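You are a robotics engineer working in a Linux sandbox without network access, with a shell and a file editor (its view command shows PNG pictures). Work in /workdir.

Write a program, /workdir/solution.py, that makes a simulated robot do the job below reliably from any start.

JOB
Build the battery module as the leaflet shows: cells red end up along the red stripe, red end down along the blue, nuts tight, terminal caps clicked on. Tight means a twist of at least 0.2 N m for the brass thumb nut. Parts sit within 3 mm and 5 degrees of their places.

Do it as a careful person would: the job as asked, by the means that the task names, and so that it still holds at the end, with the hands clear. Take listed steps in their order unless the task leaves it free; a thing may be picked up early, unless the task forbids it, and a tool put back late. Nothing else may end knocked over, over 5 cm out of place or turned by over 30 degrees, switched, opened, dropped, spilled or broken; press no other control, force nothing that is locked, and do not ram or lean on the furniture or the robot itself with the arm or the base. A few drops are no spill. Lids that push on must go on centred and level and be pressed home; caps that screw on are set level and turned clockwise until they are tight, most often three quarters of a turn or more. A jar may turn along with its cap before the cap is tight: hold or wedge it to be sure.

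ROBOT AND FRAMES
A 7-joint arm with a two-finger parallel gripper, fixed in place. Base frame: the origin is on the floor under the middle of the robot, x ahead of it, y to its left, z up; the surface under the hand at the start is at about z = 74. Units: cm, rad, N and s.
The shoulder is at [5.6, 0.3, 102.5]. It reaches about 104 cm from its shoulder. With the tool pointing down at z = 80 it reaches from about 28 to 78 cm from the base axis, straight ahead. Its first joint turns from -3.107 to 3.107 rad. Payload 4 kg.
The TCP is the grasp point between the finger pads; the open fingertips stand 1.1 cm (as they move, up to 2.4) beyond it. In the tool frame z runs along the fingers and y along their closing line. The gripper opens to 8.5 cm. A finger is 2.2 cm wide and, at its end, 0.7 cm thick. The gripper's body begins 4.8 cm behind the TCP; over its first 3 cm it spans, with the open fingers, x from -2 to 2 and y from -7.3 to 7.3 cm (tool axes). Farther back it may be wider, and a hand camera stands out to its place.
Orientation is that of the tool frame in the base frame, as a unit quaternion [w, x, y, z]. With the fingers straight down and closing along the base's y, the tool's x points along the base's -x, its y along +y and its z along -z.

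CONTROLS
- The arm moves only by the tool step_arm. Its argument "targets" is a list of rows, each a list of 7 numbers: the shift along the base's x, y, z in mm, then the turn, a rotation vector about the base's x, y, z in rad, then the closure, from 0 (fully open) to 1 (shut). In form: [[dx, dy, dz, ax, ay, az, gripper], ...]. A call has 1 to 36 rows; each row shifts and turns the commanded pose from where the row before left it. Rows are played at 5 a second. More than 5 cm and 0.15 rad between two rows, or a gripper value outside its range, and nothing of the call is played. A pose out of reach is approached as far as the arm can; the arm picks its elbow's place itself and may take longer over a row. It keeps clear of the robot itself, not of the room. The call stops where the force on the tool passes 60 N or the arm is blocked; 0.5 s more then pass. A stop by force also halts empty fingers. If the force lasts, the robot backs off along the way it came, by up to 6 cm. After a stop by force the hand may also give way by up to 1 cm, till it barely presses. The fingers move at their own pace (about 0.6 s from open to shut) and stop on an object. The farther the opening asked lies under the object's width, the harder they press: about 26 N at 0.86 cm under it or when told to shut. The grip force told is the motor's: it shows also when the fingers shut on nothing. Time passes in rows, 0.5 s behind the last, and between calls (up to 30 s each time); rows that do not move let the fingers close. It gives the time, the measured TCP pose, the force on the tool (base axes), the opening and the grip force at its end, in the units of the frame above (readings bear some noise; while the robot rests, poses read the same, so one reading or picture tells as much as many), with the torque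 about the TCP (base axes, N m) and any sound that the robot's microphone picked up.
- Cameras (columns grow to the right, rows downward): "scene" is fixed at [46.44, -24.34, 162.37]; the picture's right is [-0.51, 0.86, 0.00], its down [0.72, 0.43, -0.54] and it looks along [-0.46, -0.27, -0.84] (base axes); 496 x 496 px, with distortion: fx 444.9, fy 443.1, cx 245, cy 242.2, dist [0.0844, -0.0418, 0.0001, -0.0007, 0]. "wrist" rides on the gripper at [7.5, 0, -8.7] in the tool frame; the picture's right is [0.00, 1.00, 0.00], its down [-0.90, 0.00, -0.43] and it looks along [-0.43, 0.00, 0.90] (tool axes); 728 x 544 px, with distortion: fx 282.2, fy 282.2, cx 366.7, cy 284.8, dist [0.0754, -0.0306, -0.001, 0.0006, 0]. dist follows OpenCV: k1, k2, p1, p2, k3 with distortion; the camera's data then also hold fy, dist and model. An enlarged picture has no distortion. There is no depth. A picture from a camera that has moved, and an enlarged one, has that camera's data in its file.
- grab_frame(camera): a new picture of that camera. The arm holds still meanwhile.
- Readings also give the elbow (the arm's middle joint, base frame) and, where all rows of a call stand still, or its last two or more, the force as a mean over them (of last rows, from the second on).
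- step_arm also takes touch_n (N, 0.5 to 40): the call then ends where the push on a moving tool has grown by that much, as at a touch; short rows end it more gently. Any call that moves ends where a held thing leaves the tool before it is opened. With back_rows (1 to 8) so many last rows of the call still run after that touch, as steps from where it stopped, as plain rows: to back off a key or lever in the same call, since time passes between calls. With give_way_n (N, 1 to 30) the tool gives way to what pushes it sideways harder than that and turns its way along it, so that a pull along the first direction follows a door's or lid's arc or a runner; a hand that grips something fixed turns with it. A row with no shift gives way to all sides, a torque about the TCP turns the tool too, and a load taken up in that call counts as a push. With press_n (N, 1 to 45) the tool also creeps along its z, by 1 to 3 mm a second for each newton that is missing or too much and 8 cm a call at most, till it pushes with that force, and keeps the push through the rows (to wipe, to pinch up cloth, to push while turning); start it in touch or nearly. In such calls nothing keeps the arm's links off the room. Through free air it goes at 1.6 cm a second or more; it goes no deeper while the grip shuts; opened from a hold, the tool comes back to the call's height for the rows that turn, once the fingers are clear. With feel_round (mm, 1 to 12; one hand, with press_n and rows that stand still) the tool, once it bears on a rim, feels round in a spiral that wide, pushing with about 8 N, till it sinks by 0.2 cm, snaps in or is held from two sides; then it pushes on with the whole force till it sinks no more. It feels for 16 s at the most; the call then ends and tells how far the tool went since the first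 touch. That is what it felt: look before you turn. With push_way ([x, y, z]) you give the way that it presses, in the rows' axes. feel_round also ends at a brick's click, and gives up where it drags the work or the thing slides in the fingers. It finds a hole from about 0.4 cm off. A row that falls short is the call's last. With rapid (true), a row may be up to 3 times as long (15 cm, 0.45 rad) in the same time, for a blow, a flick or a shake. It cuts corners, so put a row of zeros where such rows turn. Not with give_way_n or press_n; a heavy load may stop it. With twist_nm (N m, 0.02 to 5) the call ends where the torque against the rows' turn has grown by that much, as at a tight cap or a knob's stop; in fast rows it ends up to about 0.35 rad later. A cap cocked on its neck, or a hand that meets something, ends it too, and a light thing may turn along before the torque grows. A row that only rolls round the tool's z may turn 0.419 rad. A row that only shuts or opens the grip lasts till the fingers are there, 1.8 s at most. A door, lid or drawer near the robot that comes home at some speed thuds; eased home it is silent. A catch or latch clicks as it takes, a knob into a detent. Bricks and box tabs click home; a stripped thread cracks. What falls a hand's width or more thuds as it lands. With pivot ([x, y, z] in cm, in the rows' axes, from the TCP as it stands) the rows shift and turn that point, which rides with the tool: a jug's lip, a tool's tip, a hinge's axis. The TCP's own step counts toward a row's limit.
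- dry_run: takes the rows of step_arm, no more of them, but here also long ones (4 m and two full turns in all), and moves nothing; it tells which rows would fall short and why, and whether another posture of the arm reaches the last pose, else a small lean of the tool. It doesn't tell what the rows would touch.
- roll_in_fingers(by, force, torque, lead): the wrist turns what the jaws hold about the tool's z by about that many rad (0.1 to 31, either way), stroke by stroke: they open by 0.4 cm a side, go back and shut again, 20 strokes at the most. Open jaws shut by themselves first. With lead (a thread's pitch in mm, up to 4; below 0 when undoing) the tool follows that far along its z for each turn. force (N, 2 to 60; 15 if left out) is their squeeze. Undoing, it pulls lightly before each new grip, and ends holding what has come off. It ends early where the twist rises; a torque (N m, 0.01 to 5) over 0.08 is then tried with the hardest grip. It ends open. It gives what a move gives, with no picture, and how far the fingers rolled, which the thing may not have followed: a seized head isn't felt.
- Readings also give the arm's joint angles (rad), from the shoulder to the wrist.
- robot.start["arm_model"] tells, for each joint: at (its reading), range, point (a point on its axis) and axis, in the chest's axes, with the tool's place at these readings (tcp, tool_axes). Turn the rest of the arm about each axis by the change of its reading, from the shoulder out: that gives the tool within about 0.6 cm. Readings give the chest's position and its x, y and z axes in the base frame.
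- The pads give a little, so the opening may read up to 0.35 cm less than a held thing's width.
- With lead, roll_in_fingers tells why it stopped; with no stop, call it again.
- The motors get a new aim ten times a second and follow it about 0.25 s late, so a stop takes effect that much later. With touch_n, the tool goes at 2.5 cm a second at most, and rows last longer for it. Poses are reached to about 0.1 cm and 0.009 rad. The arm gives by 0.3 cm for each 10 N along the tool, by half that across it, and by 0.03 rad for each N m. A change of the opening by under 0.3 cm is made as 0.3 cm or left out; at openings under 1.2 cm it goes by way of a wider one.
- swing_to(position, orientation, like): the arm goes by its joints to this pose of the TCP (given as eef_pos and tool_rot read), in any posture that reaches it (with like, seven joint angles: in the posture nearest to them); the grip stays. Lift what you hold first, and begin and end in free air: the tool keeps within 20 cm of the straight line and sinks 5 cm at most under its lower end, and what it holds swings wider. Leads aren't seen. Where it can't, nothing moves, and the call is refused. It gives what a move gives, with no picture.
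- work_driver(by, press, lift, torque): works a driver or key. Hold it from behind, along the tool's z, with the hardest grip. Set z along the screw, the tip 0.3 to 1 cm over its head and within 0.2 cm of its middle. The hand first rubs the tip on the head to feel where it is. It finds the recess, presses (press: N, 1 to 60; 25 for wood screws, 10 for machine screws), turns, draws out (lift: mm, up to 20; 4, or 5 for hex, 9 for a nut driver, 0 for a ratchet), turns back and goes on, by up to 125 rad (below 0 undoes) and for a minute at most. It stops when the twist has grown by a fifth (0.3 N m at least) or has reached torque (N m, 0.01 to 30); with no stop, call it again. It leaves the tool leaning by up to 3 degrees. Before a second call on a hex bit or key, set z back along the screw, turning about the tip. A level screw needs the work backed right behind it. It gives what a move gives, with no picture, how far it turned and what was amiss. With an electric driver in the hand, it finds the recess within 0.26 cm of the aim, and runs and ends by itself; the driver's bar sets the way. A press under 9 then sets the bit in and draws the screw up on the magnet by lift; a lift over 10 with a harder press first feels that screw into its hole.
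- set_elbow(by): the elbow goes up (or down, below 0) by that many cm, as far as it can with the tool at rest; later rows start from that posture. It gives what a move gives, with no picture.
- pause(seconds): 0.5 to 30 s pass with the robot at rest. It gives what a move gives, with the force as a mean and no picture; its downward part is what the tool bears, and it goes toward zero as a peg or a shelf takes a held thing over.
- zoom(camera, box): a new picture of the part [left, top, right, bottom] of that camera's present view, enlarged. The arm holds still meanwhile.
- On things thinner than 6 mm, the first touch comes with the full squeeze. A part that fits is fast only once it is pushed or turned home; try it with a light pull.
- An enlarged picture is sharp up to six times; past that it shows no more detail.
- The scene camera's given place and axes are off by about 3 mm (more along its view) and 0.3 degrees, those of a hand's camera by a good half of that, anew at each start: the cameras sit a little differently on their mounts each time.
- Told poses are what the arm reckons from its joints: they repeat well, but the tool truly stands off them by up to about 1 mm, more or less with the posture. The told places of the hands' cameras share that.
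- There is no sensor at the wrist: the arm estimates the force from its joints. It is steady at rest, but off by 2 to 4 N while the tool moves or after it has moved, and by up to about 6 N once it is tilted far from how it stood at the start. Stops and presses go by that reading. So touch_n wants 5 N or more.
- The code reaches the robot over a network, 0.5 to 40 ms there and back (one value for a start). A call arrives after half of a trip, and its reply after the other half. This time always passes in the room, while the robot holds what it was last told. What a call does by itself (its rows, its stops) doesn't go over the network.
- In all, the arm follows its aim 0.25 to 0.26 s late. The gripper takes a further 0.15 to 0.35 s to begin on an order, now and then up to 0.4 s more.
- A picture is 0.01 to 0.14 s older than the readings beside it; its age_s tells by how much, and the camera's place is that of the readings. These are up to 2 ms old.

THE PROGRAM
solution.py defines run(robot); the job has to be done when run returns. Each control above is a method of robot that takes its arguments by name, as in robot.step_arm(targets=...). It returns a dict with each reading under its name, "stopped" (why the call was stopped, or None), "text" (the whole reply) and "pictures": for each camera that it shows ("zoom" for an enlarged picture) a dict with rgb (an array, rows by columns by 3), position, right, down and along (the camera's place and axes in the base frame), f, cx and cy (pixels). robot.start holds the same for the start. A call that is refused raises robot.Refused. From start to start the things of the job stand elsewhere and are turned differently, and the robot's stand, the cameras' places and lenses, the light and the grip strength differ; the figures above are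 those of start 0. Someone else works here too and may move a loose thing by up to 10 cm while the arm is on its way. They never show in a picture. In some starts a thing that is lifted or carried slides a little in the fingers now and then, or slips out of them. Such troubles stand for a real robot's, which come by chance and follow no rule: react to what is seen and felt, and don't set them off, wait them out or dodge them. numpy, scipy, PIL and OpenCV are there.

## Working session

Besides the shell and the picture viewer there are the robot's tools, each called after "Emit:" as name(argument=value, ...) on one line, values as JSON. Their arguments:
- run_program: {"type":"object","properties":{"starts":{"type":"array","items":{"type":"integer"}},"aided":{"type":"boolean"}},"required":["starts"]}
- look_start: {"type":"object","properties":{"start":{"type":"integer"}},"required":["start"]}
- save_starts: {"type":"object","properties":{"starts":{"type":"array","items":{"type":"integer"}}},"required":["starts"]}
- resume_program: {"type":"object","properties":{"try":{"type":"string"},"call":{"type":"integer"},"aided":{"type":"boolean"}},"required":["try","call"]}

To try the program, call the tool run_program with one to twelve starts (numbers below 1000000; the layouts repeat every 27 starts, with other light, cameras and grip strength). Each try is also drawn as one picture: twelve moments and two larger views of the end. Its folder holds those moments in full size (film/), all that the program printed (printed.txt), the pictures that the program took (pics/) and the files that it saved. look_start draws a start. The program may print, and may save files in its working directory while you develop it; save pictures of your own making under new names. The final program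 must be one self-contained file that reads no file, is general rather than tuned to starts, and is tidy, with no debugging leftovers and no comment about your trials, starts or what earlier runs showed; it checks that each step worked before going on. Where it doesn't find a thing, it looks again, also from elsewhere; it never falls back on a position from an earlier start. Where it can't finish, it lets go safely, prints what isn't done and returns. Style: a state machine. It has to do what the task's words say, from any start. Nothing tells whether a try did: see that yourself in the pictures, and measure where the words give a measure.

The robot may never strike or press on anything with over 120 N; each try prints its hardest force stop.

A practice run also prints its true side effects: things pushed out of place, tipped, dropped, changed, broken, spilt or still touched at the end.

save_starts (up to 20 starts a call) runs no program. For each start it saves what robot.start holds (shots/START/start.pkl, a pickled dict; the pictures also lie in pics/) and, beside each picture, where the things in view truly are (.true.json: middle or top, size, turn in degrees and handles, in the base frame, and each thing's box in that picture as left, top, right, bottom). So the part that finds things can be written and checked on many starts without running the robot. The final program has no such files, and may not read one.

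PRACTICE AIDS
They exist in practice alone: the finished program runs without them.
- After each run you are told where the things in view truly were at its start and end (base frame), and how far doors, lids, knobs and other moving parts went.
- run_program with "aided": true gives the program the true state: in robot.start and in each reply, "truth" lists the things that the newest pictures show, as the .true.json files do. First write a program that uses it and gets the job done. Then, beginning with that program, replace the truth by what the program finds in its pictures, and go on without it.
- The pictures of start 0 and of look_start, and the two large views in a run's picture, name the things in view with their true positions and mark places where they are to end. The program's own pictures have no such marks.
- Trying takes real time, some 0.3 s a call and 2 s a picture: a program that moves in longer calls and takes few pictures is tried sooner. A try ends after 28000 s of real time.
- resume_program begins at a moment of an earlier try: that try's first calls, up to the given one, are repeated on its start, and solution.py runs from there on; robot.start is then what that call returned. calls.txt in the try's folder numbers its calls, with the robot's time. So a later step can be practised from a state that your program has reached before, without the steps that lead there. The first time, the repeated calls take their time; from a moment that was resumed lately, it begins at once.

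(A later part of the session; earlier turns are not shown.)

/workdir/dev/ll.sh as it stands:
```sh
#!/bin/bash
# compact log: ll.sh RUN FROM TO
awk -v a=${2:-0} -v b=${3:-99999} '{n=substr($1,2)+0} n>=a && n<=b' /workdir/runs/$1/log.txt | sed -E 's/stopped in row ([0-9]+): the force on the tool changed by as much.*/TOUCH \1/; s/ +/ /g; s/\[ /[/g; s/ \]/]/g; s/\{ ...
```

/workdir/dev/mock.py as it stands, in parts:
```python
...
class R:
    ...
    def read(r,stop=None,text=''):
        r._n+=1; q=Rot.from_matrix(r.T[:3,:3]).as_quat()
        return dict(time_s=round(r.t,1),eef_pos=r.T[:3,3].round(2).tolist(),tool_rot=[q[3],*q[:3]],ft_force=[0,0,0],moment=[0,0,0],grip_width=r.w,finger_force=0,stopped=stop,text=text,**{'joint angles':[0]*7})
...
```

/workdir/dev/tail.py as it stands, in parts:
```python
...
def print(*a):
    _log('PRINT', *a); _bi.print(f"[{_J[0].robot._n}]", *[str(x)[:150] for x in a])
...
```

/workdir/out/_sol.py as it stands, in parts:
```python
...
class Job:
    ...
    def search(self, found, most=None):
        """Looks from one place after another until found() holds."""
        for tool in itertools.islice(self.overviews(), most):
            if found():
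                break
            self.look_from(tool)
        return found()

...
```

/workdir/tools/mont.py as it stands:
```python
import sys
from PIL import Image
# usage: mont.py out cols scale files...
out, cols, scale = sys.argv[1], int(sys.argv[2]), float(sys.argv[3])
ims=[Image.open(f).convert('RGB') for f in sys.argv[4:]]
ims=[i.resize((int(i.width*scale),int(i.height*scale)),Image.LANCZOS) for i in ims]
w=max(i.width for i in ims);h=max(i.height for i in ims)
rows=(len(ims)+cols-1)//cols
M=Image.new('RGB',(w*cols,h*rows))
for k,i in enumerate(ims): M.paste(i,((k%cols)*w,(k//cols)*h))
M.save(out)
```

```bash
cd /workdir && F='STATE (choose|approach|recover)'; W=170 dev/ll.sh 023_start84 219 239 | grep -v -E "$F"; echo; W=170 dev/ll.sh 023_start92 208 220 | grep -v -E "$F"; echo;  W=170 dev/ll.sh 023_start92 424 433 | grep -v -E "$F"
```

```text
[219 356s] 1r [0.171 -0.141 0.012] p [52.51, -45.51, 85.64] F [-0.8, 0.6, 0.0] w 1.81 j37 -0.4 1.5 
[220 357s] 1r [0.029 0.004 0.047] T9 p [52.6, -45.44, 85.77] F [-1.1, 0.5, 0.7] w 1.81 j37 -0.4 1.5 
[221 358s] fit 221 cell sup 0.66 sh 1.00 d [0.023 0.006 -0.041] r [0.003 0.009 -0.] at [52.799 -45.216 78.26]
[221 358s] fit 221 cell sup 0.51 sh 0.99 d [-0.347 -0.043 -0.372] r [-0.035 0.288 0.] at [53.83 -44.536 78.834]
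[221 358s] fit 221 module sup 0.79 sh 0.47 d [0.01 -0.022 0.039] r [0.001 -0. 0.002] at [48.479 -46.457 74.039]
[222 358s] 1r [-0.013 -0.007 -0.033] p [52.52, -45.51, 85.74] F [-0.3, 0.9, 0.4] w 1.81 j37 -0.3 1.5 
[223 359s] fit 223 cell sup 0.63 sh 1.00 d [0.027 0.007 0.007] r [-0.003 0.016 -0.] at [52.778 -45.272 78.222]
[223 359s] fit 223 cell sup 0.47 sh 0.99 d [-0.314 -0.03 -0.495] r [-0.027 0.245 0.] at [53.576 -44.706 78.899]
[223 359s] fit 223 module sup 0.80 sh 0.48 d [0.018 -0.018 0.022] r [0. -0. 0.001] at [48.488 -46.453 74.022]
[224 359s] 1r [-0.109 0.155 -0.025] p [52.51, -45.37, 85.69] F [-1.0, -0.2, -0.3] w 1.81 j37 -0.3 1.4 
[225 360s] 1r [-0.041 0.008 0.003] p [52.43, -45.3, 85.67] F [-1.2, -0.7, 0.1] w 1.81 j37 -0.3 1.4 
[225 360s] STATE insert cell 4 on the red side
[226 360s] 16r [-0. -0.026 -3.027] T13 p [52.51, -45.36, 85.11] F [-0.6, 0.5, 1.3] w 1.81 j37 -0.3 1.4 TOUCH 10
[227 363s] 1r [0. 0. 0.] {'press_n': 10, 'feel_round': 3, 'push_way': [0, 0, -1]} p [52.53, -45.35, 84.97] F [-1.7, 2.1, 8.8] w 1.83 j37 -0.3 1.4 19, -0.328, 0.883, 0.183
[228 380s] 1r [-0.101 -0.005 0.726] p [52.48, -45.27, 85.15] F [-0.2, -0.2, 0.4] w 1.83 j37 -0.3 1.5 
[229 381s] 1r [-0.051 -0.085 0.546] p [52.39, -45.31, 85.61] F [-0.9, -0.6, -0.4] w 1.83 j37 -0.3 1.4 
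[229 382s] STATE align cell 4 on the red side
[230 382s] 1r [0.153 -0.171 0.043] p [52.53, -45.48, 85.73] F [-1.1, -0.2, -0.9] w 1.83 j37 -0.3 1.4 
[231 382s] 1r [0.016 -0.012 -0.017] T9 p [52.6, -45.52, 85.63] F [-0.3, 0.0, -0.1] w 1.83 j37 -0.3 1.4 
[232 383s] fit 232 cell sup 0.66 sh 0.94 d [0.035 0.029 -0.146] r [-0.014 -0.019 -0.] at [52.751 -45.464 78.254]
[232 383s] fit 232 cell sup 0.46 sh 0.99 d [-0.335 -0.04 -0.561] r [-0.035 0.149 0.] at [53.24 -45.113 78.735]
[232 383s] fit 232 module sup 0.78 sh 0.48 d [0.008 -0.041 0.018] r [0. 0. 0.002] at [48.477 -46.475 74.018]
[233 383s] 1r [-0.197 0.093 -0.156] p [52.43, -45.43, 85.59] F [-0.5, -1.0, -1.0] w 1.83 j37 -0.3 1.5 
[234 384s] 1r [-0.032 0.01 -0.025] p [52.45, -45.41, 85.55] F [-0.3, -1.0, -0.9] w 1.83 j37 -0.3 1.5 
[235 385s] 1r [-0.042 -0. -0.005] p [52.39, -45.42, 85.55] F [1.3, -0.8, -1.1] w 1.83 j37 -0.3 1.5 
[235 385s] STATE insert cell 4 on the red side
[236 385s] 16r [-0.013 0.006 -3.135] T16 p [52.36, -45.48, 84.99] F [0.4, 0.0, 1.9] w 1.83 j37 -0.3 1.5 TOUCH 10
[237 388s] 1r [0. 0. 0.] {'press_n': 10, 'feel_round': 3, 'push_way': [0, 0, -1]} p [52.25, -45.48, 84.85] F [-0.5, -1.4, 7.6] w 1.83 j37 -0.3 1.5 , -0.326, 0.866, 0.164,
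[238 405s] 1r [0.115 0.069 0.69] p [52.39, -45.37, 84.95] F [0.9, -3.4, -0.5] w 1.83 j37 -0.3 1.5 
[239 406s] 1r [-0.025 -0.041 0.59] p [52.41, -45.27, 85.52] F [1.3, -3.3, -2.4] w 1.83 j37 -0.3 1.5 
[239 406s] PRINT Setback in insert: the part does not go in

[208 436s] 15r [0.008 0. -2.916] T10 p [42.26, -56.84, 82.87] F [-0.8, -0.3, 1.1] w 1.83 j37 -0.2 -1.5 
[208 439s] STATE release cell 4 on the blue side
[208 439s] left -0.11 in hand [0.021 0.021 0.977] [0.014 0.004 1.]
[209 439s] 2r [0. 0. 0.] p [42.19, -56.89, 82.68] F [-1.1, -1.2, -2.1] w 2.32 j37 -0.2 -1.5 
[209 440s] STATE verify cell 4 on the blue side
[210 440s] 3r [0. 0. 6.753] p [42.2, -56.86, 89.41] F [-0.7, -0.3, -3.2] w 2.32 j37 -0.2 -1.5 
[211 442s] 2r [0. 0. 0.] p [42.22, -56.88, 89.46] F [-0.7, -0.6, -2.8] w 8.48 j37 -0.2 -1.5 
[212 443s] update 212 1.6s
[212 443s] fit 212 module sup 0.67 sh 1.00 d [0.005 0.007 -0.028] r [-0. 0. -0.] at [44.119 -53.027 73.972]
[212 443s] fit 212 cell sup 0.62 sh 0.77 d [-0.023 -0.03 0.108] r [-0.003 -0.012 -0.] at [42.18 -56.9 82.081]
[213 443s] 10r [20.117 20.837 -2.635] p [62.26, -36.05, 86.78] F [-0.8, -1.0, -2.0] w 8.48 j37 -0.3 -1.2 
[214 450s] update 214 1.3s gone [] new ['cell[68.2 -29.9]'] missing {}
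[214 450s] STATE take cell 1 on the red side
[214 450s] plan cell mounts cost 2.53 w 1.8 open 3.2 z [0. 0. -1.] way [0. 0. 1.] c [0. 0. 5.8]
[215 450s] 3r [-0.125 -0.035 -0.498] p [62.23, -36.05, 86.33] F [0.1, -2.1, -0.9] w 3.21 j37 -0.4 -1.2 
[216 454s] 10r [-0.031 -0.012 -4.523] T9 p [62.26, -36.2, 82.6] F [0.1, -1.8, -1.7] w 3.21 j37 -0.4 -1.2 TOUCH 10
[217 457s] 2r [0. 0. 4.5] p [62.23, -35.99, 87.14] F [-0.9, -0.7, -2.1] w 3.21 j37 -0.4 -1.2 
[217 458s] PRINT Setback in take: the fingers met something on the way down
[218 458s] 1r [0. 0. 0.752] p [62.25, -36.03, 87.78] F [-1.5, -1.5, -1.0] w 3.21 j37 -0.4 -1.2 
[219 459s] 2r [0. 0. 0.] p [62.25, -36.03, 87.77] F [-1.5, -1.6, -1.0] w 8.53 j37 -0.4 -1.2 
[220 461s] update 220 2.9s cell[62.2 -36.1 77.6]?z[-0. -0. 1.]m2.02
[220 461s] STATE examine cell 1 on the red side

[424 923s] update 424 0.6s
[424 923s] fit 424 module sup 0.75 sh 1.00 d [-0.031 -0.048 -0.032] r [-0. 0.001 0.] at [44.145 -53.072 73.968]
[424 923s] fit 424 nut sup 0.75 sh 1.00 d [-0.029 0.005 0.176] r [0.008 -0.009 -0.] at [38.185 -57.808 83.25]
[425 923s] 8r [0.65 20.354 -4.52] p [38.87, -37.36, 84.82] F [-0.4, -2.7, -0.9] w 8.53 j37 -0.0 -1.0 
[426 927s] update 426 0.3s
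[426 927s] STATE take second nut
[426 927s] plan nut mounts cost 1.50 w 2.6 open 4.0 z [0. 0. -1.] way [0. 0. 1.] c [0. 0. 0.9]
[427 927s] 4r [0.251 0.29 -3.671] p [39.17, -37.05, 81.09] F [0.3, 0.0, -2.4] w 4.05 j37 -0.0 -1.0 
[428 929s] 9r [-0.012 -0.024 -4.475] T9 p [39.19, -37.12, 76.6] F [-1.8, -1.0, -1.2] w 4.05 j37 -0.0 -1.0 
[429 931s] fit 429 nut sup 0.12 sh 1.00 d [-0.084 -0.016 -0.] r [0. -0. 0.] at [39.062 -37.114 74.]
[430 931s] 2r [0. 0. 4.5] p [39.14, -37.03, 81.18] F [-1.1, -0.2, -1.3] w 4.05 j37 -0.0 -1.0 
[430 932s] PRINT Setback in take: the part is not between the fingers
[431 932s] 3r [0. 0. 6.59] p [39.14, -37.07, 87.7] F [-0.6, -0.8, -2.7] w 4.05 j37 -0.0 -1.0 
[432 933s] 2r [0. 0. 0.] p [39.16, -37.1, 87.73] F [-0.5, -0.7, -2.6] w 8.53 j37 -0.0 -1.0 
[433 935s] update 433 1.7s gone ['nut[39.1 -37.1]'] new ['nut[43.9 -31.4]'] missing {} nut[43.9 -31.4 74.9]?z[-0. -0. 1.]m2.30
[433 935s] STATE examine second nut
```

```bash
cd /workdir && W=170 dev/ll.sh 023_start84 200 219 | grep -v -E 'STATE (choose|approach|recover)'; python tools/mont.py out/m.png 2 0.9 runs/023_start84/v0223.jpg runs/023_start84/v0232.jpg runs/023_start82/v0231.jpg runs/023_start82/v0233.jpg
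```

```text
[200 330s] 2r [0. 0. 0.] p [50.43, -47.12, 89.49] F [-1.7, 0.5, 0.7] w 8.53 j37 -0.4 1.5 
[201 331s] update 201 1.0s
[201 331s] fit 201 module sup 0.71 sh 1.00 d [0.001 0.001 0.003] r [0. -0. -0.] at [48.471 -46.434 74.003]
[201 331s] fit 201 cell sup 0.74 sh 0.77 d [0.033 0.001 -0.012] r [0.003 -0.007 -0.] at [50.672 -46.91 75.491]
[202 331s] 10r [20.832 14.391 -2.59] p [71.23, -32.77, 86.9] F [-0.7, -0.4, -0.4] w 8.53 j37 -0.2 0.5 
[203 336s] update 203 1.0s
[203 336s] STATE take cell 4 on the red side
[203 336s] plan cell mounts cost 3.02 w 1.8 open 3.2 z [0.2 -0. -0.98] way [0. 0. 1.] c [0. 0. 5.8]
[204 336s] 3r [0.038 -0.055 -0.473] p [71.3, -32.79, 86.47] F [-0.6, 0.7, 0.4] w 3.21 j37 -0.2 0.5 
[205 338s] 10r [-0.004 -0.013 -4.508] T9 p [71.33, -32.76, 81.95] F [-1.2, 0.7, 1.2] w 3.21 j37 -0.2 0.5 
[206 341s] fit 206 cell sup 0.86 sh 0.79 d [0.013 0.064 -0.] r [-0. 0. 0.] at [71.66 -32.755 74.4]
[207 341s] 2r [0. 0. 0.] p [71.33, -32.75, 81.97] F [-0.9, 0.6, 1.5] w 1.81 j37 -0.2 0.5 
[208 342s] 5r [0. 0. 7.2] p [71.29, -32.77, 89.15] F [-1.2, -0.1, 0.1] w 1.81 j37 -0.2 0.5 
[208 344s] STATE bring cell 4 on the red side
[209 344s] 11r [-18.962 -12.61 3.217] p [52.34, -45.41, 92.45] F [-0.6, 0.2, 0.6] w 1.81 j37 -0.4 1.5 
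[210 347s] fit 210 cell sup 0.91 sh 1.00 d [-0.005 -0.011 -0.031] r [-0.006 0.01 0.] at [52.649 -45.193 84.912]
[210 347s] fit 210 cell sup 0.89 sh 1.00 d [-0.032 -0.012 0.027] r [-0.006 0.012 -0.] at [52.634 -45.204 84.853]
[210 347s] update 210 0.9s
[210 347s] STATE align cell 4 on the red side
[211 347s] 1r [0.159 -0.147 0.04] p [52.47, -45.55, 92.32] F [-1.5, 0.4, 0.1] w 1.81 j37 -0.4 1.5 
[212 348s] 14r [0.012 -0.002 -6.694] T9 p [52.47, -45.57, 85.65] F [-0.9, 0.6, -0.6] w 1.81 j37 -0.4 1.5 
[213 352s] fit 213 cell sup 0.80 sh 1.00 d [-0.007 0.028 0.003] r [0. 0.036 -0.] at [52.844 -45.23 78.109]
[213 352s] fit 213 cell sup 0.74 sh 1.00 d [-0.036 0.027 0.021] r [0.002 -0. -0.] at [52.659 -45.38 78.088]
[213 352s] fit 213 module sup 0.79 sh 0.46 d [0.014 -0.026 0.029] r [0. -0. 0.001] at [48.483 -46.461 74.029]
[214 352s] 1r [0.042 0.042 0.043] p [52.5, -45.57, 85.8] F [-0.9, 1.4, 0.4] w 1.81 j37 -0.4 1.5 
[215 353s] fit 215 cell sup 0.78 sh 1.00 d [0.018 -0.009 -0.008] r [-0.011 0.024 0.] at [52.82 -45.342 78.256]
[215 353s] fit 215 cell sup 0.73 sh 1.00 d [0.05 -0.009 -0.052] r [-0.011 0.038 0.] at [52.906 -45.27 78.302]
[215 353s] fit 215 module sup 0.79 sh 0.46 d [0.011 -0.011 0.032] r [0. -0. 0.001] at [48.48 -46.446 74.032]
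[216 353s] 1r [-0.082 0.188 -0.032] p [52.39, -45.4, 85.76] F [-1.2, 0.5, 0.7] w 1.81 j37 -0.4 1.5 
[216 354s] STATE insert cell 4 on the red side
[217 354s] 15r [0.024 0.024 -2.963] T10 p [52.52, -45.33, 85.11] F [-0.8, -0.9, 1.9] w 1.81 j37 -0.4 1.5 TOUCH 8
[218 356s] 1r [-0.084 -0.023 0.625] p [52.36, -45.37, 85.71] F [-0.2, 0.1, -0.3] w 1.81 j37 -0.4 1.5 
[218 356s] STATE align cell 4 on the red side
[219 356s] 1r [0.171 -0.141 0.012] p [52.51, -45.51, 85.64] F [-0.8, 0.6, 0.0] w 1.81 j37 -0.4 1.5 
```

View /workdir/out/m.png

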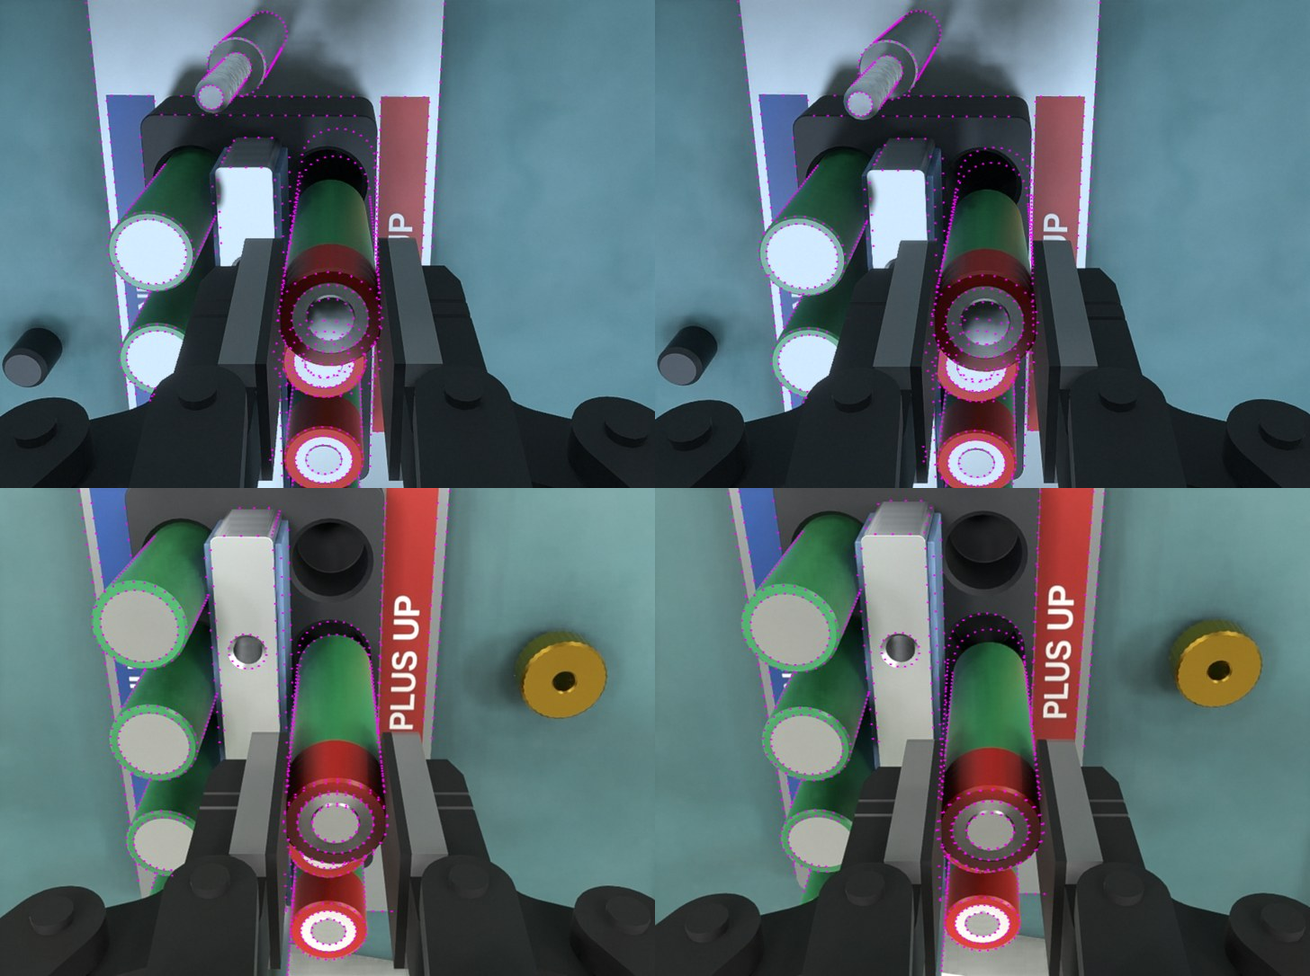

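```bash
cd /workdir && cat > dev/t_miss.py <<'EOF'
import sys,re,glob,collections
C=collections.Counter(); M=[]
for f in sorted(sum((glob.glob(f'/workdir/runs/{p}_start*/log.txt') for p in sys.argv[1:]),[])):
    L=open(f).read().split('\n'); st=[(i,l) for i,l in enumerate(L) if ' STATE ' in l]
    for k,(i,l) in enumerate(st[:-1]):
        m=re.search(r'STATE (insert|screw) (.*)',l)
        if m:
            kind=re.sub(r'cell \d on the ','cell ',m.group(2)); ok='release' in st[k+1][1]; C[kind,ok]+=1
            if not ok: M.append((f.split('/')[-2],l.split()[0],m.group(2)))
for k in sorted({k for k,_ in C}): print(k,C[k,True],'missed',C[k,False])
print(M)
EOF
python dev/t_miss.py 019 023
```

```text
black cap 18 missed 0
cell blue side 92 missed 0
cell red side 92 missed 5
clamp plate 19 missed 1
cooling plate 23 missed 1
copper bus bar 21 missed 0
first nut 19 missed 0
nickel bus bar 19 missed 0
red cap 18 missed 1
second nut 19 missed 1
upper frame 21 missed 0
[('019_start13', '[444', 'second nut'), ('019_start34', '[379', 'clamp plate'), ('019_start58', '[403', 'red cap'), ('019_start64', '[53', 'cooling plate'), ('023_start82', '[234', 'cell 3 on the red side'), ('023_start84', '[216', 'cell 4 on the red side'), ('023_start84', '[225', 'cell 4 on the red side'), ('023_start84', '[235', 'cell 4 on the red side'), ('023_start92', '[260', 'cell 2 on the red side')]
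```

```bash
cd /workdir && wc -l src/*.py && cat dev/lib.py
```

```text
   235 src/10_core.py
   361 src/20_shapes.py
   391 src/30_vision.py
   411 src/40_world.py
   223 src/50_arm.py
   492 src/60_plan.py
   718 src/70_job.py
  2831 total
import glob,sys,types,pickle,time,os
import numpy as np, cv2
def load(upto='99'):
    src=''.join(open(f).read() for f in sorted(glob.glob(os.environ.get('SRC','/workdir/src')+'/*.py')) if f.split('/')[-1][:2]<=upto)
    open('/workdir/out/_sol.py','w').write(src)
    sys.path.insert(0,'/workdir/out'); import _sol
    return _sol
def overlay(S,view,items,scale=1):
    im=np.ascontiguousarray(view.rgb.astype(np.uint8))
    im[~view.clear]=(im[~view.clear]*0.5+(60,0,60)).astype(np.uint8)
    if scale!=1: im=cv2.resize(im,None,fx=scale,fy=scale,interpolation=cv2.INTER_CUBIC)
    for label,shape,T in items:
        e,_=S.edges_in_sight(view,shape,T,S.Solids())
        uv=(view.project(S.carry(T,e[:,:3]))+.5)*scale-.5
        for u,v in uv: cv2.circle(im,(int(round(u*16)),int(round(v*16))),9,(255,0,255),-1,cv2.LINE_AA,4)
        if len(uv) and label: cv2.putText(im,label,(int(uv[:,0].min()),int(uv[:,1].min())-2),0,0.35,(255,255,0),1,cv2.LINE_AA)
    return im
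def hand(S,l):
    T=S.pose(l['p'],l['R']); return S.hand_in_sight(l['w']).moved(T)
def sub(f,a,b):
    f='/workdir/src/'+f if '/' not in f else f
    s=open(f).read(); assert s.count(a)==1,(f,s.count(a),a); open(f,'w').write(s.replace(a,b))
def between(f,a,b,new):
    f='/workdir/src/'+f if '/' not in f else f
    s=open(f).read(); assert s.count(a)==1,(f,s.count(a),a); i=s.index(a); j=s.index(b,i+1) if b else len(s)
    open(f,'w').write(s[:i]+new+s[j:])
def trace(S):
    W=S.World; m=W.measure
    def measure(self,view,thing,slack,bl,**k):
        f=m(self,view,thing,slack,bl,**k)
        if thing.name in TR:
            sc,sh=self.judge(view,thing,f.pose)
            print('    ',thing.name,'known' if thing in self.things else 'new',np.round(f.pose[:3,3],1),'up%.1f yaw%.0f'%(f.pose[2,2],np.degrees(S.yaw_of(f.pose))),'col %.2f share %.2f sup %.2f'%(sc,sh,f.support))
        return f
    W.measure=measure
import os
TR=os.environ.get('TR','').split(',')
```

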